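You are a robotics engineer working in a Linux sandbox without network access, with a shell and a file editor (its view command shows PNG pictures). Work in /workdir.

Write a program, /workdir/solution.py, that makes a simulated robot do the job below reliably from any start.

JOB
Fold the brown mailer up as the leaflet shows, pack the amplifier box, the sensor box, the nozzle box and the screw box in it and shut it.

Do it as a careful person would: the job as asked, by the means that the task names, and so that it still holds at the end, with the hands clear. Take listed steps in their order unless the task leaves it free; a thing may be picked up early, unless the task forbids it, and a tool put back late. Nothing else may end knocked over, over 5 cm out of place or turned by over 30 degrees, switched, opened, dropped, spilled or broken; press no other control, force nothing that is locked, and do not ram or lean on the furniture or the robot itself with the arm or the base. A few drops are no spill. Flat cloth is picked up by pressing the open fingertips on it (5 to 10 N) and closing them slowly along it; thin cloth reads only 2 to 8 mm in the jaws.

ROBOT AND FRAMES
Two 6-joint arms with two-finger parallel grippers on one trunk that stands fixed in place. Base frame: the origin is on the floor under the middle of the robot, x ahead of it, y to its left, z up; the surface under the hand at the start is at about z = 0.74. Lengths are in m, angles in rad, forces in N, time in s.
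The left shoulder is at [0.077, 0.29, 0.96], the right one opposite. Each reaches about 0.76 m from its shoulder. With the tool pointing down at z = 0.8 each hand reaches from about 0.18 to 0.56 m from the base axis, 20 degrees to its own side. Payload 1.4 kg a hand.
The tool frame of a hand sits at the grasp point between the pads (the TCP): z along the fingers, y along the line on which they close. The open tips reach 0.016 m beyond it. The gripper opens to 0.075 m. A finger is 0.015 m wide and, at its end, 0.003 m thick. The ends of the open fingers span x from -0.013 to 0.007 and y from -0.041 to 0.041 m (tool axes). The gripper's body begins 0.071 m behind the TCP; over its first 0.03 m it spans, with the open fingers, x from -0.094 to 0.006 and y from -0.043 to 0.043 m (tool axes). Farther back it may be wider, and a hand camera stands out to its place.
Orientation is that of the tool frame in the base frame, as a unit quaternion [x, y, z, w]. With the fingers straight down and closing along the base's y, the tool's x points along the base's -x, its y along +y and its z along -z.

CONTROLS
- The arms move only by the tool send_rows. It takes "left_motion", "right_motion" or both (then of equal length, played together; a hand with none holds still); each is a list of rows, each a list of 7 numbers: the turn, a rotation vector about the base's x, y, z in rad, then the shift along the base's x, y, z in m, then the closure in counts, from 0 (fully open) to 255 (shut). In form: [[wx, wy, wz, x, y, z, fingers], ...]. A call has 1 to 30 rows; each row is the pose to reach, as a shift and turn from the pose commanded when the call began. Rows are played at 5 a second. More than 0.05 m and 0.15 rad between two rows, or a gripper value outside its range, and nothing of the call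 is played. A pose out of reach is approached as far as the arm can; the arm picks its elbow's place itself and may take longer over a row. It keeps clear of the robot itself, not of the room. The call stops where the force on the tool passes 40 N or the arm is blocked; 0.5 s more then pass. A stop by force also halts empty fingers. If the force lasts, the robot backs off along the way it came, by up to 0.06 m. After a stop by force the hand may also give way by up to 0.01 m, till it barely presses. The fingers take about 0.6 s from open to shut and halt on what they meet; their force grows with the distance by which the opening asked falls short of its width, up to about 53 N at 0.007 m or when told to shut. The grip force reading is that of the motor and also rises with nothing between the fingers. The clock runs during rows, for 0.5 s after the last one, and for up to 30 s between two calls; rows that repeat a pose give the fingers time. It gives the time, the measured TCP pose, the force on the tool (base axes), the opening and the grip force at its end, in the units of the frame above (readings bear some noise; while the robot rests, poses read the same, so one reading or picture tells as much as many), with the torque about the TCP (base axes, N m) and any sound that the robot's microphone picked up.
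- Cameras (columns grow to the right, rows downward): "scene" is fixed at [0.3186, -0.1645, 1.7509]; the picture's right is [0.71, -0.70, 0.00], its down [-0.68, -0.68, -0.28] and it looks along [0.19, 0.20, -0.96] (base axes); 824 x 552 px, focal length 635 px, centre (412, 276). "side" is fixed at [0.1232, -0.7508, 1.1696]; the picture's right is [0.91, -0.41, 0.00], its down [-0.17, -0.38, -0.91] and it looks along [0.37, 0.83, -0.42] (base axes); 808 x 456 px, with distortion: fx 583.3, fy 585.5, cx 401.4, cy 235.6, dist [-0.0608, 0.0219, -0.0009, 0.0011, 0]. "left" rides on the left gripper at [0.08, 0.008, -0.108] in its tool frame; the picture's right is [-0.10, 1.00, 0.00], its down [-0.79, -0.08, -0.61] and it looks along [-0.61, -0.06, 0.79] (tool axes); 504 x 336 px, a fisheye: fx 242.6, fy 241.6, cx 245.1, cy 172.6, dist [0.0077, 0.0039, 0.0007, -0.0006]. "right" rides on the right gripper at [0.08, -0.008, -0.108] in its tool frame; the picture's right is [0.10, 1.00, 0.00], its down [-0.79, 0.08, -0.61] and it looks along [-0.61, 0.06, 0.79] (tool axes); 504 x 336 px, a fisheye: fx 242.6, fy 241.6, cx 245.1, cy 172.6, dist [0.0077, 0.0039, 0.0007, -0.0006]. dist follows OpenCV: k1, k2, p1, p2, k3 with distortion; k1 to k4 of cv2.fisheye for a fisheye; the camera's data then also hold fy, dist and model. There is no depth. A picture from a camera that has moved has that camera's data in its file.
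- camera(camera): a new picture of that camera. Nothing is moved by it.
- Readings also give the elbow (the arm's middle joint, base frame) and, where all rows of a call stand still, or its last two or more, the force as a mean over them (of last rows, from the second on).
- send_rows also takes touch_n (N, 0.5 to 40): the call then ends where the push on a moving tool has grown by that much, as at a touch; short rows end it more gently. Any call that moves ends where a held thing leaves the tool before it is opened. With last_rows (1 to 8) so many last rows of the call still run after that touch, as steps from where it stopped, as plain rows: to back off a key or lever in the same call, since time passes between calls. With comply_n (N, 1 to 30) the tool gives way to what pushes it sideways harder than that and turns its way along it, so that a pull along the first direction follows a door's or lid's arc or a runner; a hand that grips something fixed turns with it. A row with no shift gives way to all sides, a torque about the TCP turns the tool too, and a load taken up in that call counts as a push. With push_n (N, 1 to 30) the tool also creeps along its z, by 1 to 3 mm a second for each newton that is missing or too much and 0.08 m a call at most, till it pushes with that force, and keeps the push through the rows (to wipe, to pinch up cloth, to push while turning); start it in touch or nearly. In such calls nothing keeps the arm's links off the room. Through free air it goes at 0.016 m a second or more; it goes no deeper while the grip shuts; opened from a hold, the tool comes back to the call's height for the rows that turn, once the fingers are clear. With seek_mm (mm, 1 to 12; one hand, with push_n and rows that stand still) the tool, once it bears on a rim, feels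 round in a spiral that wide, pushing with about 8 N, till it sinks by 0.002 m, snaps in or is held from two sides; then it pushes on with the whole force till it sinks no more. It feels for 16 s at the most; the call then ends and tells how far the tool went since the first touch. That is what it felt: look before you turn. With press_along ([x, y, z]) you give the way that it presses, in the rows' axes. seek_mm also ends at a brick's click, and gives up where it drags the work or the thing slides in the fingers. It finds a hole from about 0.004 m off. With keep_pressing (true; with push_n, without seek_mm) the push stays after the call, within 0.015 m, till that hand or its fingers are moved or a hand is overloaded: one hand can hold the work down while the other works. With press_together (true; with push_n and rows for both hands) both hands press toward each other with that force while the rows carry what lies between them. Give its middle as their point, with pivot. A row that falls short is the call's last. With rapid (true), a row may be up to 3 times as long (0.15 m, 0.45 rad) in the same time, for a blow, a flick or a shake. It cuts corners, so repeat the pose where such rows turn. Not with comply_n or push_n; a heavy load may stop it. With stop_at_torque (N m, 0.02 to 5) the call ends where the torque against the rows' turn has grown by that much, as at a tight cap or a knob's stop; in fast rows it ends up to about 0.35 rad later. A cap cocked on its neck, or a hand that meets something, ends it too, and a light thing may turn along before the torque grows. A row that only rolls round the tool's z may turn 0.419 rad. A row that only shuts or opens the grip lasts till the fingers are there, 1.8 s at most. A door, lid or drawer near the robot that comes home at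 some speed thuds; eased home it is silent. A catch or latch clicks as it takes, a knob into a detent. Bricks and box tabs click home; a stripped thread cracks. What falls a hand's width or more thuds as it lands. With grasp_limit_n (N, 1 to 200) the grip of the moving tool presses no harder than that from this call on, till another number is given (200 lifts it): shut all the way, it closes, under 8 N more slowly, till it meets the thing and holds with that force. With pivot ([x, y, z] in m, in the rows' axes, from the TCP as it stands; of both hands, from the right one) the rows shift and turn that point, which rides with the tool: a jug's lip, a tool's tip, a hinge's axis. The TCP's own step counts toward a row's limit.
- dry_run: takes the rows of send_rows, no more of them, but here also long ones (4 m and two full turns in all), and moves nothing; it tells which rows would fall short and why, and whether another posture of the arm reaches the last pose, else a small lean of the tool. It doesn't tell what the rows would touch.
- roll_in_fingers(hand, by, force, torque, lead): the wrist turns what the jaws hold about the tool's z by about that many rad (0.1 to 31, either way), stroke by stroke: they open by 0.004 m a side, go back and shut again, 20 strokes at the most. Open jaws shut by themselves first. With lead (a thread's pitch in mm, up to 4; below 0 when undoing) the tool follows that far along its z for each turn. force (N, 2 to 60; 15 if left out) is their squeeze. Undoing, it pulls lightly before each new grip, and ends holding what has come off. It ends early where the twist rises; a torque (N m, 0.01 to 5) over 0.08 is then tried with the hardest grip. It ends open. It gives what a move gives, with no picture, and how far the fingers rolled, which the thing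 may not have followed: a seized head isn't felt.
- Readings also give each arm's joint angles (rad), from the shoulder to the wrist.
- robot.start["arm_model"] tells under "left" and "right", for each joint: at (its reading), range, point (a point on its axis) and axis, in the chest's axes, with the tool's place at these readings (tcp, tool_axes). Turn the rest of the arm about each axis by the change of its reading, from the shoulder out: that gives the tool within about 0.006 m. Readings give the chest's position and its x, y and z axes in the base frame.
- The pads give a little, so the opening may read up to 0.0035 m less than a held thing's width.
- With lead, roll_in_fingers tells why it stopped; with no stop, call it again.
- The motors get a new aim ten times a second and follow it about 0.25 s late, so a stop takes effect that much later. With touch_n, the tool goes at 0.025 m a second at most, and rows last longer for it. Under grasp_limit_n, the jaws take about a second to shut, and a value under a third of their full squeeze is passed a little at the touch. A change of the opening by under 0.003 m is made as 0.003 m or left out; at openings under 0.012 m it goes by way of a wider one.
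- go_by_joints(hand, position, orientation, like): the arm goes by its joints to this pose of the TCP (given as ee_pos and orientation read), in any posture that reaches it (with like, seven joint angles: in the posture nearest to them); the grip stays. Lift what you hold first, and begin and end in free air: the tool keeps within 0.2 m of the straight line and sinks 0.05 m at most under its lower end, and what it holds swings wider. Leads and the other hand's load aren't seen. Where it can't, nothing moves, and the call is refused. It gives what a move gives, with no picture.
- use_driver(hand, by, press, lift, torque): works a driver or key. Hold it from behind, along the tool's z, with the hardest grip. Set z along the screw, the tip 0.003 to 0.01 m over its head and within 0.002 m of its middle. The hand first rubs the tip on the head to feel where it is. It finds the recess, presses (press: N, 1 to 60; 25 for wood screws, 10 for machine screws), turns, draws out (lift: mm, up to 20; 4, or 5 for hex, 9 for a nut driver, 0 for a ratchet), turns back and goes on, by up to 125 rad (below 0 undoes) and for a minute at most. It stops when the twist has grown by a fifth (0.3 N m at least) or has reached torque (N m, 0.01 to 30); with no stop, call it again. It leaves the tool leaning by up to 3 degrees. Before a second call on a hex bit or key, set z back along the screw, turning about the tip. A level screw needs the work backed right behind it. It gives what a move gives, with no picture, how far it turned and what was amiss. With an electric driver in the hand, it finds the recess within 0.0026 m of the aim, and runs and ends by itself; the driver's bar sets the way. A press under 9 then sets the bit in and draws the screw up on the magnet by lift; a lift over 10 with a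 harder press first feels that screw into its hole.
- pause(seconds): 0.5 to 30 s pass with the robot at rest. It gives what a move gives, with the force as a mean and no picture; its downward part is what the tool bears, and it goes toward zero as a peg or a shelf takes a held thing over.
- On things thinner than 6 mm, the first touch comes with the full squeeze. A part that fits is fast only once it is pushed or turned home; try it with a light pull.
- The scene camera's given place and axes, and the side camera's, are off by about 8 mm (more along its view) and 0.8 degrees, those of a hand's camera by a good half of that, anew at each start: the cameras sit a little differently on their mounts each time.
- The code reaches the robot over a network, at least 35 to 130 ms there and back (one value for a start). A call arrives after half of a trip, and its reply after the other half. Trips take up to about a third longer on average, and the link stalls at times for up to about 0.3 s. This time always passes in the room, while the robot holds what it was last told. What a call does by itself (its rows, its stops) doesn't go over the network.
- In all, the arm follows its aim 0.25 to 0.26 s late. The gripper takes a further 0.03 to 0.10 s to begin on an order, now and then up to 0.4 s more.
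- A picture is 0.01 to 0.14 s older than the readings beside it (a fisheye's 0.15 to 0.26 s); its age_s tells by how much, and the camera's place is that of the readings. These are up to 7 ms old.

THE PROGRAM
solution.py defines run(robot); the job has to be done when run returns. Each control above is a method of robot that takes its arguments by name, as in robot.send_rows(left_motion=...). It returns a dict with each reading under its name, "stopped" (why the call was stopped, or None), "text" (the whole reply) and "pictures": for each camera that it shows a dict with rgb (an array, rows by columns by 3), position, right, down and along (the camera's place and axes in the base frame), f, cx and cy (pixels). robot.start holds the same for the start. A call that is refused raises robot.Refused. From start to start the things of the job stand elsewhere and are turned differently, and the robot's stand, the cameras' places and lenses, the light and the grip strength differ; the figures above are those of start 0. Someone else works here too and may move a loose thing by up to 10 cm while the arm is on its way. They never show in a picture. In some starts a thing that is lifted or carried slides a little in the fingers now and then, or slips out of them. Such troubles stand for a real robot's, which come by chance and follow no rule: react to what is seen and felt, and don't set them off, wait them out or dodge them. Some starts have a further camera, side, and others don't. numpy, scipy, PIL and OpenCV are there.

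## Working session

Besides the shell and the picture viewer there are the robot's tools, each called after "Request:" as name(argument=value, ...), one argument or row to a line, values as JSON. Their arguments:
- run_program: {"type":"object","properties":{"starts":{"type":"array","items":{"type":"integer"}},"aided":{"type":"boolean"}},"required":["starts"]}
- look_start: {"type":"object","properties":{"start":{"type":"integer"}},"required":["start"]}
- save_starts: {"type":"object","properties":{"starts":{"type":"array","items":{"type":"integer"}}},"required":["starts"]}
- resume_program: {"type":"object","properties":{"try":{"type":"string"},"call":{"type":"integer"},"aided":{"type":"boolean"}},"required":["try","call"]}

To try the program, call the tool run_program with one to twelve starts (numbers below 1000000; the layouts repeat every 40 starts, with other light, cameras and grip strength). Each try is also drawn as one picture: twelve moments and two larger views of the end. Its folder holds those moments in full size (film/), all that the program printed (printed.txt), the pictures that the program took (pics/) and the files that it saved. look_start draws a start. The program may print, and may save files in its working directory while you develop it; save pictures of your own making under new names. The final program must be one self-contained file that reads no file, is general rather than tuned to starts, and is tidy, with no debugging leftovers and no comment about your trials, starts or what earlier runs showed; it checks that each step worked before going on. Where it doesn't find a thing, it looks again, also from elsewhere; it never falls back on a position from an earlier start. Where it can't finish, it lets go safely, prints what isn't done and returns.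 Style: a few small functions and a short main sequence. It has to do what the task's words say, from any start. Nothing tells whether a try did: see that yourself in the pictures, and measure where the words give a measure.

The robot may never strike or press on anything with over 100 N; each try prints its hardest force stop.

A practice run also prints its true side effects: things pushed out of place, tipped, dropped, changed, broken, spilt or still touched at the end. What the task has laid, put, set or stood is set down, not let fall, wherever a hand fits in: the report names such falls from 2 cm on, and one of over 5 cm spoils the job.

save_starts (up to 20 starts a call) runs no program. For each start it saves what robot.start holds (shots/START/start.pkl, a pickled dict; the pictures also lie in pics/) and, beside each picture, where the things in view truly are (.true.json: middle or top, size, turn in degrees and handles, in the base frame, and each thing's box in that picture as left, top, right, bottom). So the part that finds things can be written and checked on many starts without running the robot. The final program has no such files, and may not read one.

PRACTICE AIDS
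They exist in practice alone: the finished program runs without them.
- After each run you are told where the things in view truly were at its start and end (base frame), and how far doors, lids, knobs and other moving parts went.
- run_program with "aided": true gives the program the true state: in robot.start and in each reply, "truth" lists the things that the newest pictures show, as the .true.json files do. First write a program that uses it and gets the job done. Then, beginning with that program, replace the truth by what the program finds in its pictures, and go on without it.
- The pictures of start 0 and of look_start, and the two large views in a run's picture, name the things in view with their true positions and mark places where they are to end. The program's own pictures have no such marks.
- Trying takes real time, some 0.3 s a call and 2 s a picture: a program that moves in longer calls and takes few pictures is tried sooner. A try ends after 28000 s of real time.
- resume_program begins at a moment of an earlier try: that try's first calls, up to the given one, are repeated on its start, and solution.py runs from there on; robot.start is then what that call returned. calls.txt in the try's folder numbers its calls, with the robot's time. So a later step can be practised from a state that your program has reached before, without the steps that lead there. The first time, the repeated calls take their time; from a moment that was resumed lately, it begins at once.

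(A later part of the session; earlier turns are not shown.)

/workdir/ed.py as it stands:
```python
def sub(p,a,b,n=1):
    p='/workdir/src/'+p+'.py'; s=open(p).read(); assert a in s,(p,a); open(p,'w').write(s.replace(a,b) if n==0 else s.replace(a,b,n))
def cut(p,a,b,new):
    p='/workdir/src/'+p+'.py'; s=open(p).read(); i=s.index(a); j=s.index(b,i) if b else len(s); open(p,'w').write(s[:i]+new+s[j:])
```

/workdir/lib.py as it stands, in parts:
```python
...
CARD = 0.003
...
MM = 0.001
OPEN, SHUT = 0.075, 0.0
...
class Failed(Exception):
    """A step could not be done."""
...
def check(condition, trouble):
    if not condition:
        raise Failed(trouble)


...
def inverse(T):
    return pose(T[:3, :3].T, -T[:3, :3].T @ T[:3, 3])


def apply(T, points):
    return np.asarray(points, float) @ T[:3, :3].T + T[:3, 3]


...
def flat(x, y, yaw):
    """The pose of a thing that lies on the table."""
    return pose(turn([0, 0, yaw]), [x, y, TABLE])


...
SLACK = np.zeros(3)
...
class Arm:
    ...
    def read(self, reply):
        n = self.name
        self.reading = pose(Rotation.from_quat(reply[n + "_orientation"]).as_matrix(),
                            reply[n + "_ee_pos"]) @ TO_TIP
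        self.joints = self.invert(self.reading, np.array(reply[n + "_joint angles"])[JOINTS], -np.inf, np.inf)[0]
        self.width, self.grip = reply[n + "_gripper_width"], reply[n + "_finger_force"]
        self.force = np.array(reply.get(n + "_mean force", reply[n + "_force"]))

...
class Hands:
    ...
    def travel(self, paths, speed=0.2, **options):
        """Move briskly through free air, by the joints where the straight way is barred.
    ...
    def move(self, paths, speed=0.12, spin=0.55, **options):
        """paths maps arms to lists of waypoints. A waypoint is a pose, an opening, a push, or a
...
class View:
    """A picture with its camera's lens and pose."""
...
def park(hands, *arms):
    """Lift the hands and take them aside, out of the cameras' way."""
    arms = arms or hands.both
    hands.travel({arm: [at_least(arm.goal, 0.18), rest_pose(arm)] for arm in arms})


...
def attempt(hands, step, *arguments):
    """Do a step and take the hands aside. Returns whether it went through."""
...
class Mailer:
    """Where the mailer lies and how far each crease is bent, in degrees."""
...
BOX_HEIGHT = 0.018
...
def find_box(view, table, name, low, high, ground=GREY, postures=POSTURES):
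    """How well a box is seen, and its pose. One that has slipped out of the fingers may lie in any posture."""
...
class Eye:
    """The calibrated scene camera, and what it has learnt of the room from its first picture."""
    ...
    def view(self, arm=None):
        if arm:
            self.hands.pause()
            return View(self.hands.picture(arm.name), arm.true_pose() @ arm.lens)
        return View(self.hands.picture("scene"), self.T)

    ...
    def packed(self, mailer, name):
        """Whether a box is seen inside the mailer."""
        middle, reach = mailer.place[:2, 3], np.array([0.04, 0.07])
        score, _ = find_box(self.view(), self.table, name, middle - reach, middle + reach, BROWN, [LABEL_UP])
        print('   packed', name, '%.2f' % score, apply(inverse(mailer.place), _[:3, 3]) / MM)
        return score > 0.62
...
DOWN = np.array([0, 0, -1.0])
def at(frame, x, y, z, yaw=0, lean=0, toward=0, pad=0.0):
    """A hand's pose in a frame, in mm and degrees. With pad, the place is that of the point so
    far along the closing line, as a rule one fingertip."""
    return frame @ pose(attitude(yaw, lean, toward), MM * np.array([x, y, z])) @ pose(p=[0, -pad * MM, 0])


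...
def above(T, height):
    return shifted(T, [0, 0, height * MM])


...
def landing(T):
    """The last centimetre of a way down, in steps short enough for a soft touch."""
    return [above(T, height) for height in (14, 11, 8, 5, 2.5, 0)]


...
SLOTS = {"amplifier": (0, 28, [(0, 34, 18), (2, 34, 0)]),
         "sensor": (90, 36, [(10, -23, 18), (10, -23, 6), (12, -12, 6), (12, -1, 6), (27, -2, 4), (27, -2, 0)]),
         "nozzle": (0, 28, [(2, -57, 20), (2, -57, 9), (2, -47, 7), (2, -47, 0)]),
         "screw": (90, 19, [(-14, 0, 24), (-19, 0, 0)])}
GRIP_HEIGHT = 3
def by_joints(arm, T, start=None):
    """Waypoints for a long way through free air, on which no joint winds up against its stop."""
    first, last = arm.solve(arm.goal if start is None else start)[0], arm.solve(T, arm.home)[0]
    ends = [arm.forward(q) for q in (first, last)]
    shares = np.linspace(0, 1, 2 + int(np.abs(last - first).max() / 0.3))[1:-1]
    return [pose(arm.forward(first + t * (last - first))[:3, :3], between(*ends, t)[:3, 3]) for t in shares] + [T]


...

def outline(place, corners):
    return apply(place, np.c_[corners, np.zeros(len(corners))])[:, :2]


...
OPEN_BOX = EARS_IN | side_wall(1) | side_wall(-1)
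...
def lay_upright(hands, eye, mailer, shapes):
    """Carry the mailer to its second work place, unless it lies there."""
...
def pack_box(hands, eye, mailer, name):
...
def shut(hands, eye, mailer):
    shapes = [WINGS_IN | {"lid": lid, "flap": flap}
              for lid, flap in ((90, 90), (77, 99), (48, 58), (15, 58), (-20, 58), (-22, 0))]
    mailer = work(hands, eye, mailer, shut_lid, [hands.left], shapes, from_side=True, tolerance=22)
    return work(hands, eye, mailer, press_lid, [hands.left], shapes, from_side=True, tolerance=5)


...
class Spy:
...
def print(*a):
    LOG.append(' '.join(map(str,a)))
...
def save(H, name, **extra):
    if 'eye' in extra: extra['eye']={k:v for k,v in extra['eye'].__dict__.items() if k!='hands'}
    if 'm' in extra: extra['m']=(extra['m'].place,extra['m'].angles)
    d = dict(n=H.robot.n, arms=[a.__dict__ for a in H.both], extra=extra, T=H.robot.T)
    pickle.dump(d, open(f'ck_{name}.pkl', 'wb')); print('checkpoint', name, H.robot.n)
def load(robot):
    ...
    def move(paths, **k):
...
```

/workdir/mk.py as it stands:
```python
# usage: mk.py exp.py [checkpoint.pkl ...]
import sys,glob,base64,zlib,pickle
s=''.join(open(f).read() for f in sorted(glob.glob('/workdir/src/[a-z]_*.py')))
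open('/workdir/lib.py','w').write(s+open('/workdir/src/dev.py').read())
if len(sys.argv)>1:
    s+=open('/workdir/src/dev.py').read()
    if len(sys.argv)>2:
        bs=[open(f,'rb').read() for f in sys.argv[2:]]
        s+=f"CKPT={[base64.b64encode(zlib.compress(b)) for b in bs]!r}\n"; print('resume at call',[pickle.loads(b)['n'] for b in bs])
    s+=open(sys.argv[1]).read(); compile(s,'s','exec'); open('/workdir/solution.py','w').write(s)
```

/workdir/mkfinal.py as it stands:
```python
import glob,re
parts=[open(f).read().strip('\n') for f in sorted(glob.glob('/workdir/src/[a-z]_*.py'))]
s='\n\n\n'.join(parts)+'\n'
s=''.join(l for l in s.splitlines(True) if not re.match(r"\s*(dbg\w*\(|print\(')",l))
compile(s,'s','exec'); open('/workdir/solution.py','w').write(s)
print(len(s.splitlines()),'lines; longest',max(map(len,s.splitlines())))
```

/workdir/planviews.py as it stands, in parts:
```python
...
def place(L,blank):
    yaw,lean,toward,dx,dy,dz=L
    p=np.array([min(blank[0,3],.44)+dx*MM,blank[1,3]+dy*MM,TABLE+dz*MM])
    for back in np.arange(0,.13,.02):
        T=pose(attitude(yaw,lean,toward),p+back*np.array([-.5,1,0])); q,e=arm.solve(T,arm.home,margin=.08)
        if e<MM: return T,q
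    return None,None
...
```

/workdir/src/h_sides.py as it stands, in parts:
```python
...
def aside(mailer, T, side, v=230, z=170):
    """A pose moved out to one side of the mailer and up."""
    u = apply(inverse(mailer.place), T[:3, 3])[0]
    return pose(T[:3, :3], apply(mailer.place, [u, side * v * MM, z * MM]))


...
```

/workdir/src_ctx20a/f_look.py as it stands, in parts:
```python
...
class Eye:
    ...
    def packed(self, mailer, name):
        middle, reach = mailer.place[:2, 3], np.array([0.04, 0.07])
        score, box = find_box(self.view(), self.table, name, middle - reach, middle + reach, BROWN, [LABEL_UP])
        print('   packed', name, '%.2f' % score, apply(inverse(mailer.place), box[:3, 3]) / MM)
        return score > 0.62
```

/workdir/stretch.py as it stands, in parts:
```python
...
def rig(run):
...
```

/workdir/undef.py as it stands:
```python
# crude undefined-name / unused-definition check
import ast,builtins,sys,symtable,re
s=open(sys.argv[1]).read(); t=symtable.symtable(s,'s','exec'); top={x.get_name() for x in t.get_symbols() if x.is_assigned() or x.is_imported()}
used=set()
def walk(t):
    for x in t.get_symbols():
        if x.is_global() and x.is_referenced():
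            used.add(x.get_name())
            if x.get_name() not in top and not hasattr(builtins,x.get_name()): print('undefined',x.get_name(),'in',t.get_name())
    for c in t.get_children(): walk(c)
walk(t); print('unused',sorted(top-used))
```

View /workdir/v/m.png

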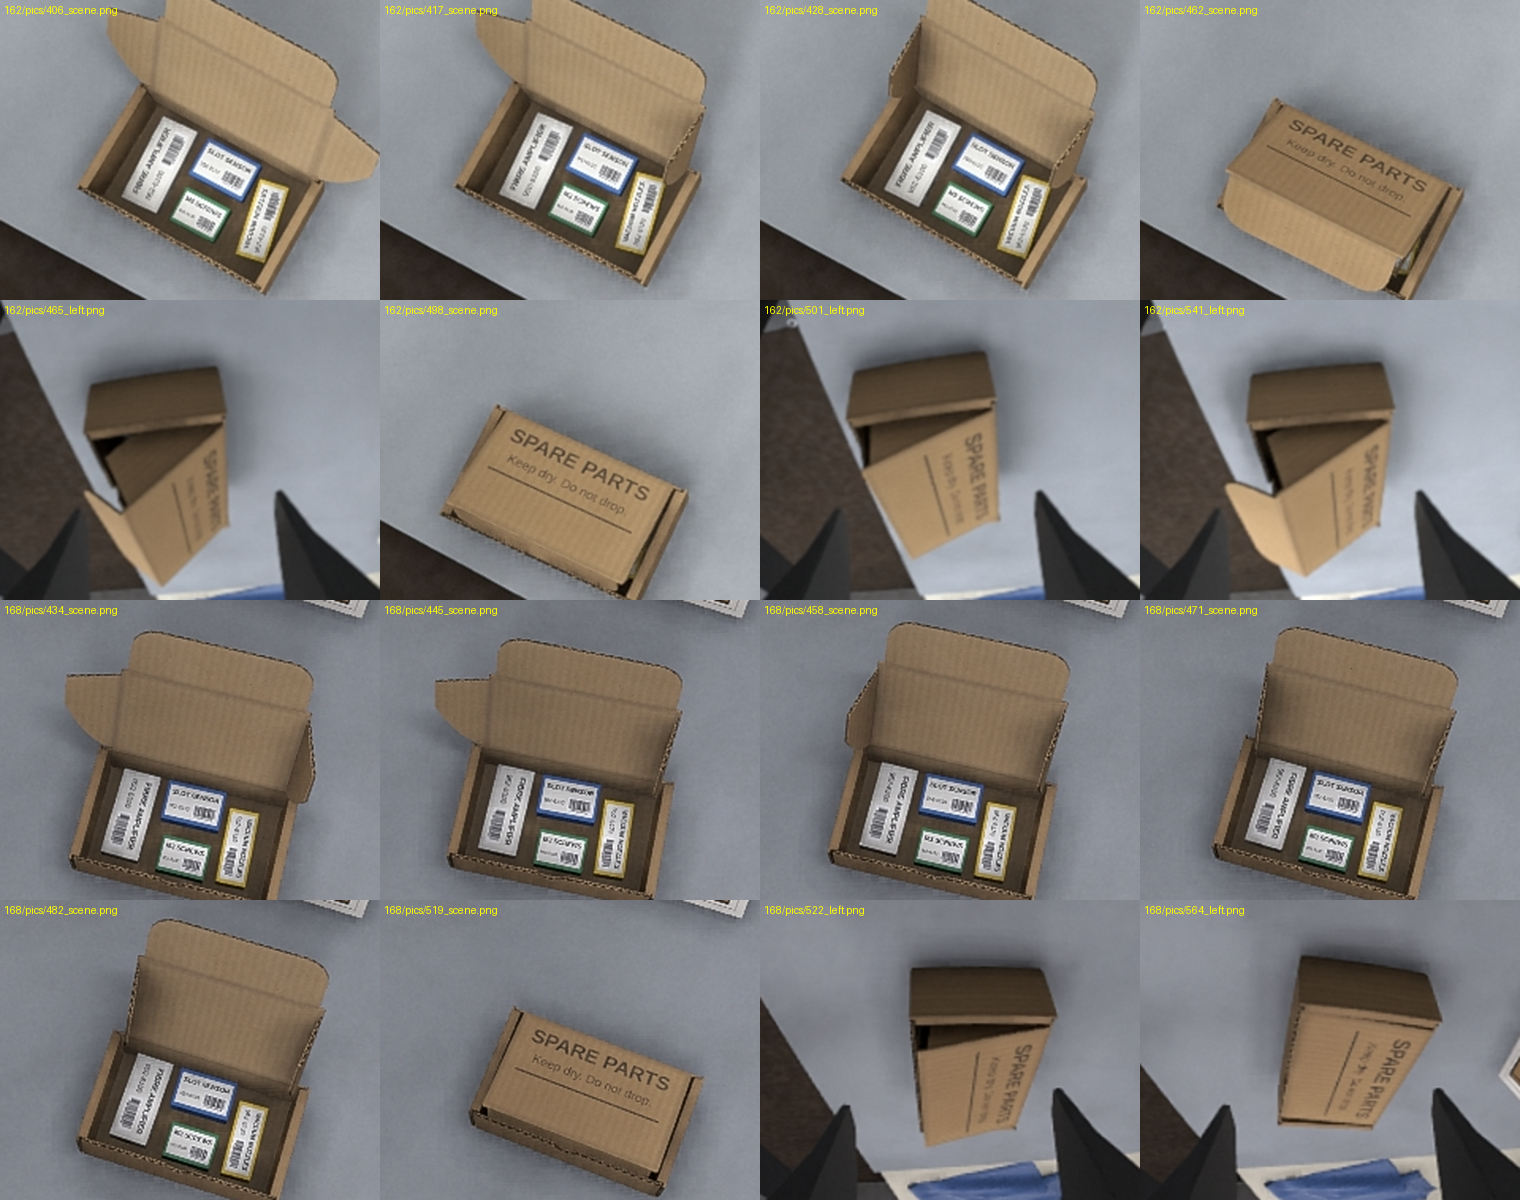

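```bash
cd /workdir && ls runs/123_start162/pics/*.png | tail -36 | head -22 | xargs -n1 basename | tr '\n' ' '; python3 - <<'E'
from PIL import Image, ImageDraw
import glob
W=Image.new('RGB',(4*380,2*300))
fs=[f for f in sorted(glob.glob('runs/123_start162/pics/*.png')) if 355<int(f.split('/')[-1][:3])<407]
pick=[f for f in fs if 'scene' not in f or int(f.split('/')[-1][:3]) in (373,374,389,405,358,359,360)][:8]
for i,f in enumerate(pick):
    box=(200,205,440,395) if 'scene' in f else (130,80,370,270)
    m=Image.open(f).convert('RGB').crop(box).resize((380,300),Image.LANCZOS); ImageDraw.Draw(m).text((4,4),f[-13:],fill=(255,255,0)); W.paste(m,((i%4)*380,(i//4)*300))
W.save('v/m.png')
E
grep -n "def shut(" -B2 -A8 src/k_main.py; grep -n "def pack_box" -A24 src/k_main.py; grep -n "def packed" -A8 src/f_look.py; grep -n "def work(" -A18 src/k_main.py
```

```text
248_scene.png 255_scene.png 272_scene.png 289_scene.png 320_scene.png 342_scene.png 343_scene.png 346_left.png 357_scene.png 358_scene.png 359_scene.png 362_right.png 373_scene.png 374_scene.png 375_scene.png 378_right.png 389_scene.png 390_scene.png 391_scene.png 394_right.png 405_scene.png 406_scene.png 134-
135-
136:def shut(hands, eye, mailer):
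137-    shapes = [WINGS_IN | {"lid": lid, "flap": flap}
138-              for lid, flap in ((90, 90), (77, 99), (48, 58), (15, 58), (-20, 58), (-22, 0))]
139-    mailer = work(hands, eye, mailer, shut_lid, [hands.left], shapes, from_side=True, tolerance=22)
140-    return work(hands, eye, mailer, press_lid, [hands.left], shapes, from_side=True, tolerance=5)
141-
142-
143-STEPS = {"making room": make_room, "turning the blank": lay_sideways, "the back wall": raise_back,
144-         "the front wall": raise_front, "the ears": turn_ears_in, "the side walls": roll_sides,
107:def pack_box(hands, eye, mailer, name):
108-    put = False
109-    for _ in range(5):
110-        box = eye.boxes([name], 0.7 if put else 0.6).get(name)
111-        check(put or box is not None, f"the {name} box was not found")
112-        if box is None or within(rectangle(mailer.place, -54, 54, 90), box[:2, 3]) > 0:
113-            return mailer
114-        put = stow(hands, eye, mailer, name, box)
115-        mailer = eye.mailer(mailer.place, OPEN_BOX, OPEN_BOX | {"lid": 5})
116-        if eye.packed(mailer, name):
117-            return mailer
118-    raise Failed(f"the {name} box could not be put in")
119-
120-
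121-def pack(hands, eye, mailer):
122-    mailer = lay_upright(hands, eye, mailer, [OPEN_BOX])
123-    for name in SLOTS:
124-        mailer = pack_box(hands, eye, mailer, name)
125-    return mailer
126-
127-
128-def turn_wings_in(hands, eye, mailer):
129-    before = OPEN_BOX
130-    for arm in (hands.right, hands.left):
131-        shapes = [before | {("wing", arm.side): angle} for angle in (90, 50, 0)]
253:    def packed(self, mailer, name):
254-        """Whether a box is seen inside the mailer."""
255-        middle, reach = mailer.place[:2, 3], np.array([0.04, 0.07])
256-        score, _ = find_box(self.view(), self.table, name, middle - reach, middle + reach, BROWN, [LABEL_UP])
257-        print('   packed', name, '%.2f' % score, apply(inverse(mailer.place), _[:3, 3]) / MM)
258-        return score > 0.62
25:def work(hands, eye, mailer, step, arguments, shapes, upright=False, from_side=False, tolerance=28):
26-    """Do a step till the mailer is seen in the first of these shapes. The others are those
27-    that it may have if the step fails; the last is the one that it had before."""
28-    folded = [name for name, angle in shapes[0].items() if angle - shapes[-1].get(name, 0) > 30]
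29-    for _ in range(4):
30-        if upright:
31-            mailer = lay_upright(hands, eye, mailer, shapes[::-1])
32-        check(mailer.place[0, 3] > eye.table[0][0] + 0.05, "the mailer lies too near the table's edge")
33-        done = attempt(hands, step, mailer, *arguments)
34-        mailer = eye.mailer(mailer.place, *shapes, from_side=from_side)
35-        if done and all(mailer.angles[name] > shapes[0][name] - tolerance for name in folded):
36-            return mailer
37-    raise Failed("it does not stay folded")
38-
39-
40-def make_room(hands, eye, mailer):
41-    """Set aside the boxes that lie where the mailer is folded."""
42-    zones, moved = busy_zones(mailer.place, *eye.places), set()
43-    for _ in range(12):
```

View /workdir/v/m.png

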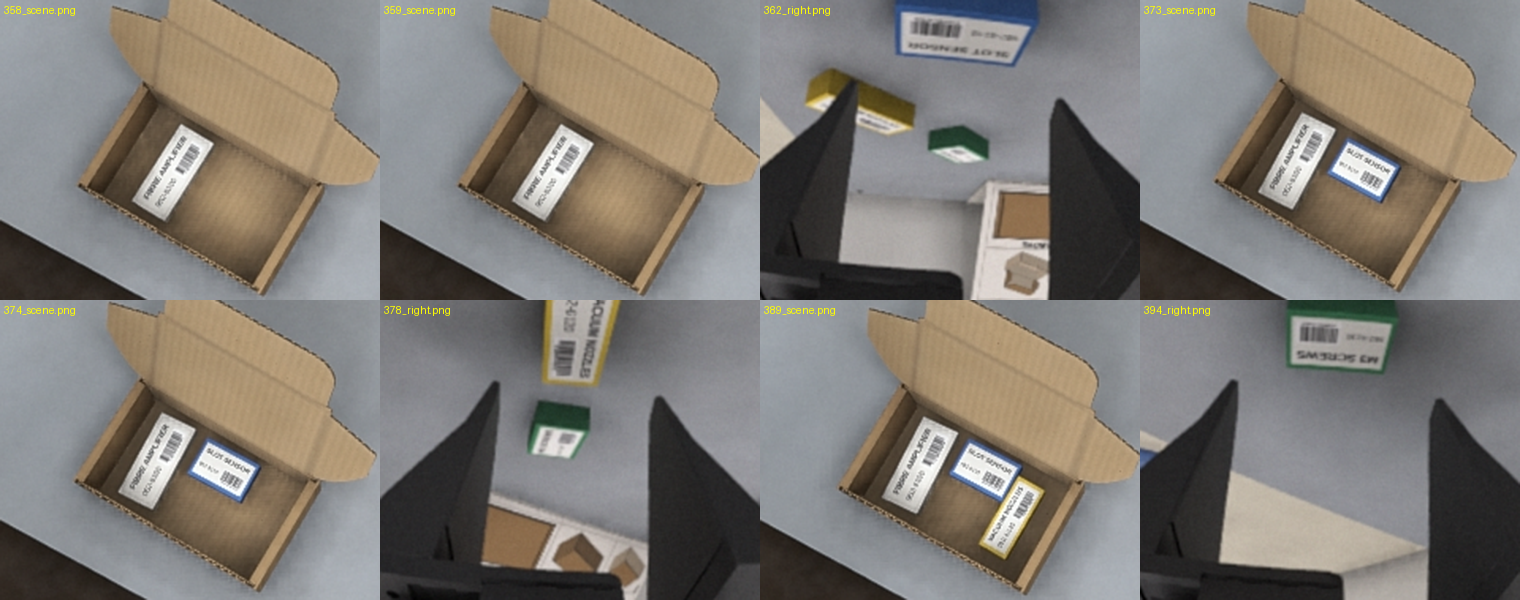

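```bash
cd /workdir && cp -r src src_ctx21b && python3 - <<'E'
from ed import *
sub('f_look','"""Whether a box is seen inside the mailer."""','"""A box\'s pose if it is seen inside the mailer, or None."""')
sub('f_look','score, _ = find_box(self.view(), self.table, name, middle','score, box = find_box(self.view(), self.table, name, middle')
sub('f_look',"apply(inverse(mailer.place), _[:3, 3]) / MM)","apply(inverse(mailer.place), box[:3, 3]) / MM)")
sub('f_look','        return score > 0.62','        return box if score > 0.62 else None')
sub('i_pack','[(-14, 0, 24), (-19, 0, 0)]','[(-14, 2, 24), (-19, 2, 0)]')
sub('i_pack','''def outline(place, corners):''','''def draw_in(hands, mailer, arm, u, v):
    """Press lightly on a packed box at this spot and draw it away from the side wall."""
    first, last = (at(mailer.place, u, at_v, (CARD + BOX_HEIGHT) / MM, 0, 19, 0) for at_v in (v, 50 * arm.side))
    outside = aside(mailer, first, arm.side, 230, 100)
    hands.travel({arm: [(arm.goal, SHUT), *by_joints(arm, outside), above(first, 70), above(first, 25)]})
    hands.move({arm: [*landing(first), 2.5 * DOWN, last, last, SLACK, above(last, 70)]}, speed=0.05)
    hands.travel({arm: [outside]})


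def outline(place, corners):''')
sub('k_main','        if eye.packed(mailer, name):','        if eye.packed(mailer, name) is not None:')
sub('k_main','''def pack(hands, eye, mailer):
    mailer = lay_upright(hands, eye, mailer, [OPEN_BOX])
    for name in SLOTS:
        mailer = pack_box(hands, eye, mailer, name)
    return mailer
''','''def clear_wing_way(hands, eye, mailer):
    """Draw the nozzle box back if it has been pushed to the wall, where the lid's wing has to go."""
    for _ in range(3):
        box = eye.packed(mailer, "nozzle")
        if box is None:
            break
        ends = apply(inverse(mailer.place) @ box, [(-0.022, 0, 0), (0.022, 0, 0)]) / MM
        u, v, _ = ends[ends[:, 1].argmin()]
        if v > -61:
            break
        attempt(hands, draw_in, mailer, hands.right, u, v)
        mailer = eye.mailer(mailer.place, OPEN_BOX, OPEN_BOX | {"lid": 5})
    return mailer


def pack(hands, eye, mailer):
    mailer = lay_upright(hands, eye, mailer, [OPEN_BOX])
    for name in SLOTS:
        mailer = pack_box(hands, eye, mailer, name)
    return clear_wing_way(hands, eye, mailer)
''')
sub('k_main','''def shut(hands, eye, mailer):
    shapes''','''def shut(hands, eye, mailer):
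    """Swing the lid down till its flap is in, then press it till it stays shut."""
    shapes''')
sub('k_main','''    mailer = work(hands, eye, mailer, shut_lid, [hands.left], shapes, from_side=True, tolerance=22)
    return work(hands, eye, mailer, press_lid, [hands.left], shapes, from_side=True, tolerance=5)
''','''    for _ in range(8):
        check_on_table(eye, mailer)
        step = press_lid if min(mailer.angles["lid"], mailer.angles["flap"]) > 68 else shut_lid
        attempt(hands, step, mailer, hands.left)
        mailer = eye.mailer(mailer.place, *shapes, from_side=True)
        if step is press_lid and min(mailer.angles["lid"], mailer.angles["flap"]) > 85:
            return mailer
    raise Failed("the lid does not stay shut")
''')
sub('k_main','''def work(hands, eye, mailer, step, arguments, shapes, upright=False, from_side=False, tolerance=28):''','''def check_on_table(eye, mailer):
    check(mailer.place[0, 3] > eye.table[0][0] + 0.05, "the mailer lies too near the table's edge")


def work(hands, eye, mailer, step, arguments, shapes, upright=False, tolerance=28):''')
sub('k_main','''        check(mailer.place[0, 3] > eye.table[0][0] + 0.05, "the mailer lies too near the table's edge")
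        done = attempt(hands, step, mailer, *arguments)
        mailer = eye.mailer(mailer.place, *shapes, from_side=from_side)''','''        check_on_table(eye, mailer)
        done = attempt(hands, step, mailer, *arguments)
        mailer = eye.mailer(mailer.place, *shapes)''')
E
python3 mk.py; grep -h "packed nozzle" runs/11[4-8]_start*/log.txt | head -30; ls runs/116_start28/*.pkl; cat runs/116_start28/pics/$(ls runs/116_start28/pics | grep scene.json | tail -1) | head -c 600
```

```text
   packed nozzle 0.79 [  3.  -47.1   0. ]
   packed nozzle 0.81 [  0. -49.   0.]
   packed nozzle 0.79 [  1.7 -48.1   0. ]
   packed nozzle 0.76 [  1.2 -49.1   0. ]
   packed nozzle 0.75 [  2.6 -47.    0. ]
   packed nozzle 0.76 [  3.3 -48.    0. ]
   packed nozzle 0.78 [ -1.1 -48.    0. ]
   packed nozzle 0.78 [ -2.1 -48.    0. ]
   packed nozzle 0.79 [  3.  -49.1   0. ]
   packed nozzle 0.66 [  5. -51.   0.]
   packed nozzle 0.72 [  3.8 -48.5   0. ]
   packed nozzle 0.76 [  2. -49.   0.]
   packed nozzle 0.54 [11.2 46.7  0. ]
   packed nozzle 0.77 [  1.  -49.3   0. ]
   packed nozzle 0.78 [ -3.3 -49.2   0. ]
   packed nozzle 0.81 [  2.9 -47.4   0. ]
   packed nozzle 0.79 [  3.6 -47.3   0. ]
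   packed nozzle 0.80 [  0.6 -49.3   0. ]
   packed nozzle 0.77 [  3.7 -48.3   0. ]
   packed nozzle 0.78 [  2.  -49.3   0. ]
   packed nozzle 0.77 [  2.1 -48.3   0. ]
   packed nozzle 0.79 [  1.2 -47.4   0. ]
   packed nozzle 0.78 [  2.7 -47.3   0. ]
   packed nozzle 0.78 [  0.1 -48.3   0. ]
   packed nozzle 0.78 [  1.2 -49.3   0. ]
   packed nozzle 0.49 [ 7.3 47.8  0. ]
   packed nozzle 0.49 [ 7.3 47.8  0. ]
   packed nozzle 0.79 [  3.9 -49.3   0. ]
   packed nozzle 0.80 [  4.  -47.3   0. ]
   packed nozzle 0.78 [  2.4 -48.4   0. ]
runs/116_start28/cal.pkl
runs/116_start28/ck_0.pkl
runs/116_start28/ck_1.pkl
runs/116_start28/ck_2.pkl
runs/116_start28/ck_3.pkl
runs/116_start28/ck_4.pkl
runs/116_start28/ck_5.pkl
runs/116_start28/ck_6.pkl
runs/116_start28/ck_7.pkl
runs/116_start28/ck_8.pkl
runs/116_start28/ck_9.pkl
runs/116_start28/looks.pkl
{"position": [0.2375, 0.0758, 1.7418], "right": [-0.2914, -0.9566, 0.0], "down": [-0.9341, 0.2845, -0.2158], "along": [0.2064, -0.0629, -0.9764], "f": 525.0, "cx": 412.0, "cy": 276.0, "age_s": 0.032}
```

```bash
cd /workdir && cat > st3.py <<'E'
from stretch import *
import json,glob,os
from PIL import Image
for run in ('121_start35','118_start93'):
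  for x in (.38,.42,.47):
    H=rig(run); m=Mailer(flat(x,0,0),{})
    for u in (-22,24): draw_in(H,m,H.right,u,-65); park(H)
    say(run,x,' | '.join('%s el%.0f m%.1f s%.0f'%r[2:] for r in H.out if r[0]=='draw_in'))
for f in sorted(glob.glob('runs/11[4-8]_start*/ck_7.pkl'))[:22]:
    d=pickle.load(open(f,'rb')); dr=os.path.dirname(f); X=d['extra']
    if 'eye' not in X: continue
    e=Eye.__new__(Eye); e.__dict__.update(X['eye']); m=Mailer(*X['m'])
    n=d['n']; ps=sorted(glob.glob(dr+'/pics/*_scene.png'))
    log=open(dr+'/log.txt').read()
    # the picture in which the screw box is first seen inside
    T=d['T']; tm=flat(*T['brown mailer']['centre'][:2],np.radians(T['brown mailer']['yaw']+90)); tb=flat(*T['nozzle box']['centre'][:2],np.radians(T['nozzle box']['yaw']))
    tv=(apply(inverse(tm)@tb,[(-.022,0,0),(.022,0,0)])/MM)[:,1].min()
    for p in ps[-12:]:
        j=json.load(open(p[:-4]+'.json')); j['rgb']=np.array(Image.open(p).convert('RGB'))
        e.view=lambda arm=None,j=j:View(j,e.T)
        if e.packed(m,'screw') is not None:
            b=e.packed(m,'nozzle'); say(dr,p[-13:],None if b is None else round((apply(inverse(m.place)@b,[(-.022,0,0),(.022,0,0)])/MM)[:,1].min(),1),'true %.1f'%tv); break
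E
timeout 100 python3 st3.py 2>&1 | grep -v packed | tail -32
```

```text
(no output)
```

```bash
cd /workdir && for d in runs/11[4-8]_start*; do [ -f $d/log.txt ] || continue; a=$(grep -E "noz\(" $d/log.txt | grep -v "scr(" | head -1 | grep -oE "(amp|sen|noz)\([^)]*\)" | tr '\n' ' '); b=$(grep -E "scr\(" $d/log.txt | head -1 | grep -oE "(amp|noz|scr)\([^)]*\)" | tr '\n' ' '); [ -n "$b" ] && echo "$(basename $d) $a -> $b"; done | sed 's/,12,/,/g; s/,t0//g' | head -30; nproc; sed -i 's/\[:22\]:/[int(sys.argv[1])::8][:2]:/; s/ps\[-12:\]/ps[-7:-3]/; s/^for run in (.121_start35.,.118_start93.):/for run in ("121_start35",)*(sys.argv[1]=="0"):/' st3.py; for i in 0 1 2 3; do (OMP_NUM_THREADS=1 OPENBLAS_NUM_THREADS=1 timeout 45 python3 -u st3.py $i > st3_$i.txt 2>&1 &) ; done; sleep 40; cat st3_?.txt
```

```text
114_start11 amp(3,54,-4) sen(29,3,84) noz(5,-48,-1)  -> amp(3,54,-4) noz(5,-51,2) scr(-16,-6,-89) 
114_start16 amp(6,54,-3) sen(26,4,86) noz(2,-49,-1)  -> amp(6,54,-3) noz(2,-52,2) scr(-21,-2,-90) 
114_start18 amp(9,56,-4) sen(27,6,84) noz(1,-48,-2)  -> amp(9,56,-4) noz(1,-51,2) scr(-18,-3,89) 
114_start24 amp(6,50,-3) sen(28,-6,89) noz(0,-49,-1)  -> amp(6,50,-3) noz(0,-50,1) scr(-19,-3,-90) 
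114_start25 amp(1,52,-1) sen(27,-5,-89) noz(3,-48,0)  -> amp(2,52,-2) noz(2,-48,-2) scr(-16,-12,21,82,t26) 
114_start26 amp(8,57,-3) sen(26,5,87) noz(2,-48,-1)  -> amp(8,57,-3) noz(3,-53,4) scr(-18,-3,-90) 
114_start28 amp(-1,57,8) sen(30,3,84) noz(-3,-47,-1)  -> amp(-1,57,8) noz(-2,-51,4) scr(-22,-2,-90) 
114_start29 amp(9,52,-4) sen(28,5,87) noz(4,-47,-1)  -> amp(9,52,-4) noz(4,-50,2) scr(-16,-4,-89) 
114_start3 amp(6,51,-2) sen(30,-5,-90) noz(5,-49,-1)  -> amp(6,51,-2) noz(6,-52,2) scr(-18,-5,-90) 
114_start7 amp(7,56,-2) sen(31,-2,89) noz(5,-48,-2)  -> amp(7,56,-2) noz(5,-51,1) scr(-17,-4,-88) 
114_start9 amp(7,54,-5) sen(27,1,88) noz(2,-48,0)  -> amp(7,54,-5) noz(2,-49,0) scr(-18,-2,-90) 
116_start27 amp(6,52,-3) sen(30,-5,89) noz(3,-50,-1)  -> amp(6,53,-3) noz(3,-51,2) scr(-14,-6,88) 
116_start28 amp(4,55,-2) sen(26,5,87) noz(-3,-48,0)  -> amp(4,55,-2) noz(-3,-49,1) scr(-21,-4,-89) 
116_start40 amp(2,55,0) sen(27,4,85) noz(4,-47,0)  -> amp(2,55,0) noz(5,-52,5) scr(-20,-4,-89) 
116_start41 amp(5,55,1) sen(24,4,85) noz(3,-48,-1)  -> amp(5,55,1) noz(3,-50,1) scr(-14,-5,-90) 
116_start44 amp(-2,54,3) sen(27,7,85) noz(3,-48,0)  -> amp(-2,54,3) noz(3,-51,4) scr(-17,-3,-90) 
116_start48 amp(6,52,0) sen(26,4,85) noz(2,-48,-1)  -> amp(6,52,0) noz(2,-51,2) scr(-21,-4,-90) 
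116_start52 amp(8,53,-1) sen(28,4,86) noz(2,-48,-1)  -> amp(8,52,-1) noz(3,-52,3) scr(-18,-4,-90) 
116_start54 amp(7,52,-4) sen(29,2,85) noz(3,-49,-1)  -> amp(7,52,-4) noz(3,-52,1) scr(-17,-5,-90) 
116_start59 amp(4,53,-3) sen(28,-2,-90) noz(2,-48,-2)  -> amp(4,53,-3) noz(3,-54,5) scr(-18,-6,-90) 
116_start60 amp(2,54,0) sen(25,4,84) noz(4,-47,-2)  -> amp(2,54,0) noz(5,-51,3) scr(-18,-4,-90) 
116_start61 amp(-0,57,2) sen(24,5,86) noz(2,-49,-2)  -> amp(-0,57,2) noz(3,-52,2) scr(-23,-6,-90) 
118_start102 amp(8,51,-5) sen(30,2,86) noz(2,-49,-1)  -> amp(8,51,-5) noz(2,-52,2) scr(-17,-5,-90) 
118_start103 amp(1,55,0) sen(27,-0,88) noz(3,-49,-1)  -> amp(1,55,0) noz(4,-53,4) scr(-19,-5,-89) 
118_start41 amp(3,54,-1) sen(24,6,87) noz(5,-48,0)  -> amp(3,54,-1) noz(5,-51,3) scr(-18,-5,-89) 
118_start45 amp(3,54,-3) sen(27,3,85) noz(2,-49,-2)  -> amp(3,54,-3) noz(3,-53,2) scr(-19,-5,20,89,t90) 
118_start82 amp(5,55,-1) sen(30,4,85) noz(1,-47,-1)  -> amp(5,55,-1) noz(2,-50,3) scr(-21,-4,-90) 
118_start84 amp(5,56,-3) sen(29,-1,88) noz(1,-48,-1)  -> amp(5,56,-3) noz(2,-51,2) scr(-19,-3,89) 
118_start87 amp(8,56,-2) sen(30,4,87) noz(4,-48,-1)  -> amp(8,55,-2) noz(3,-51,2) scr(-17,-4,-89) 
118_start90 amp(1,52,-1) sen(29,4,85) noz(4,-49,-1)  -> amp(1,52,-1) noz(5,-54,5) scr(-20,-6,-90) 
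2
121_start35 0.38 r el103 m0.0 s6 | r el100 m0.0 s2 | r el107 m0.0 s7 | r el92 m0.0 s6 | r el89 m0.0 s2 | r el96 m0.0 s7
121_start35 0.42 r el94 m0.0 s6 | r el91 m0.0 s2 | r el97 m0.0 s7 | r el80 m0.0 s6 | r el77 m0.0 s2 | r el84 m0.0 s7
121_start35 0.47 r el79 m0.0 s6 | r el76 m0.0 s2 | r el83 m0.0 s7 | r el61 m0.0 s7 | r el57 m0.0 s2 | r el66 m0.0 s9
runs/114_start11 429_scene.png -51.0 true -51.9
runs/114_start3 434_scene.png -54.3 true -52.8
runs/114_start16 425_scene.png -52.8 true -52.8
runs/114_start7 400_scene.png -51.5 true -51.0
runs/114_start18 427_scene.png -52.5 true -51.9
runs/114_start9 425_scene.png -48.3 true -49.0
runs/114_start24 556_scene.png -50.6 true -50.4
runs/116_start27 466_scene.png -51.7 true -51.9
```

```bash
cd /workdir && python3 - <<'E'
from ed import *
sub('i_pack','[(-14, 2, 24), (-19, 2, 0)]','[(-14, 3, 24), (-19, 3, 0)]')
E
python3 mk.py; python3 mkfinal.py; python3 undef.py solution.py; cp solution.py final_v4.py; diff final_v3.py final_v4.py; cat > st4.py <<'E'
import solution as S, numpy as np
from types import SimpleNamespace as N
H=N(left='L',right='R'); P=S.flat(.41,0,0)
S.attempt=lambda h,step,m,*a:(print('  ',step.__name__,a),True)[1]
seq=iter([(48,58),(77,99),(48,58),(90,90),(91,89)])
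eye=N(table=[[.2,-.4]],mailer=lambda place,*sh,**k:S.Mailer(place,dict(zip(('lid','flap'),next(seq)))))
print(S.shut(H,eye,S.Mailer(P,S.WINGS_IN)).angles['lid'])
bx=iter([S.flat(.41,-.060,np.radians(192)),S.flat(.41,-.052,0.03)])
eye=N(packed=lambda m,n:next(bx),mailer=lambda place,*sh:S.Mailer(place))
print(S.clear_wing_way(H,eye,S.Mailer(P)))
E
python3 st4.py
```

```text
1959 lines; longest 120
unused ['LABEL_DOWN', 'run']
1005c1005
<         """Whether a box is seen inside the mailer."""
---
>         """A box's pose if it is seen inside the mailer, or None."""
1007,1008c1007,1008
<         score, _ = find_box(self.view(), self.table, name, middle - reach, middle + reach, BROWN, [LABEL_UP])
<         return score > 0.62
---
>         score, box = find_box(self.view(), self.table, name, middle - reach, middle + reach, BROWN, [LABEL_UP])
>         return box if score > 0.62 else None
1449c1449
<          "screw": (90, 19, [(-14, 0, 24), (-19, 0, 0)])}
---
>          "screw": (90, 19, [(-14, 3, 24), (-19, 3, 0)])}
1537a1538,1546
> def draw_in(hands, mailer, arm, u, v):
>     """Press lightly on a packed box at this spot and draw it away from the side wall."""
>     first, last = (at(mailer.place, u, at_v, (CARD + BOX_HEIGHT) / MM, 0, 19, 0) for at_v in (v, 50 * arm.side))
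>     outside = aside(mailer, first, arm.side, 230, 100)
>     hands.travel({arm: [(arm.goal, SHUT), *by_joints(arm, outside), above(first, 70), above(first, 25)]})
>     hands.move({arm: [*landing(first), 2.5 * DOWN, last, last, SLACK, above(last, 70)]}, speed=0.05)
>     hands.travel({arm: [outside]})
> 
> 
1788c1797,1801
< def work(hands, eye, mailer, step, arguments, shapes, upright=False, from_side=False, tolerance=28):
---
> def check_on_table(eye, mailer):
>     check(mailer.place[0, 3] > eye.table[0][0] + 0.05, "the mailer lies too near the table's edge")
> 
> 
> def work(hands, eye, mailer, step, arguments, shapes, upright=False, tolerance=28):
1795c1808
<         check(mailer.place[0, 3] > eye.table[0][0] + 0.05, "the mailer lies too near the table's edge")
---
>         check_on_table(eye, mailer)
1797c1810
<         mailer = eye.mailer(mailer.place, *shapes, from_side=from_side)
---
>         mailer = eye.mailer(mailer.place, *shapes)
1879c1892
<         if eye.packed(mailer, name):
---
>         if eye.packed(mailer, name) is not None:
1883a1897,1911
> def clear_wing_way(hands, eye, mailer):
>     """Draw the nozzle box back if it has been pushed to the wall, where the lid's wing has to go."""
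>     for _ in range(3):
>         box = eye.packed(mailer, "nozzle")
>         if box is None:
>             break
>         ends = apply(inverse(mailer.place) @ box, [(-0.022, 0, 0), (0.022, 0, 0)]) / MM
>         u, v, _ = ends[ends[:, 1].argmin()]
>         if v > -61:
>             break
>         attempt(hands, draw_in, mailer, hands.right, u, v)
>         mailer = eye.mailer(mailer.place, OPEN_BOX, OPEN_BOX | {"lid": 5})
>     return mailer
> 
> 
1888c1916
<     return mailer
---
>     return clear_wing_way(hands, eye, mailer)
1899a1928
>     """Swing the lid down till its flap is in, then press it till it stays shut."""
1902,1903c1931,1938
<     mailer = work(hands, eye, mailer, shut_lid, [hands.left], shapes, from_side=True, tolerance=22)
<     return work(hands, eye, mailer, press_lid, [hands.left], shapes, from_side=True, tolerance=5)
---
>     for _ in range(8):
>         check_on_table(eye, mailer)
>         step = press_lid if min(mailer.angles["lid"], mailer.angles["flap"]) > 68 else shut_lid
>         attempt(hands, step, mailer, hands.left)
>         mailer = eye.mailer(mailer.place, *shapes, from_side=True)
>         if step is press_lid and min(mailer.angles["lid"], mailer.angles["flap"]) > 85:
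>             return mailer
>     raise Failed("the lid does not stay shut")
   shut_lid ('L',)
   shut_lid ('L',)
   press_lid ('L',)
   shut_lid ('L',)
   press_lid ('L',)
91
   draw_in ('R', np.float64(-21.51924721614372), np.float64(-64.57405719799071))
<solution.Mailer object at 0x7f8941311f20>
```

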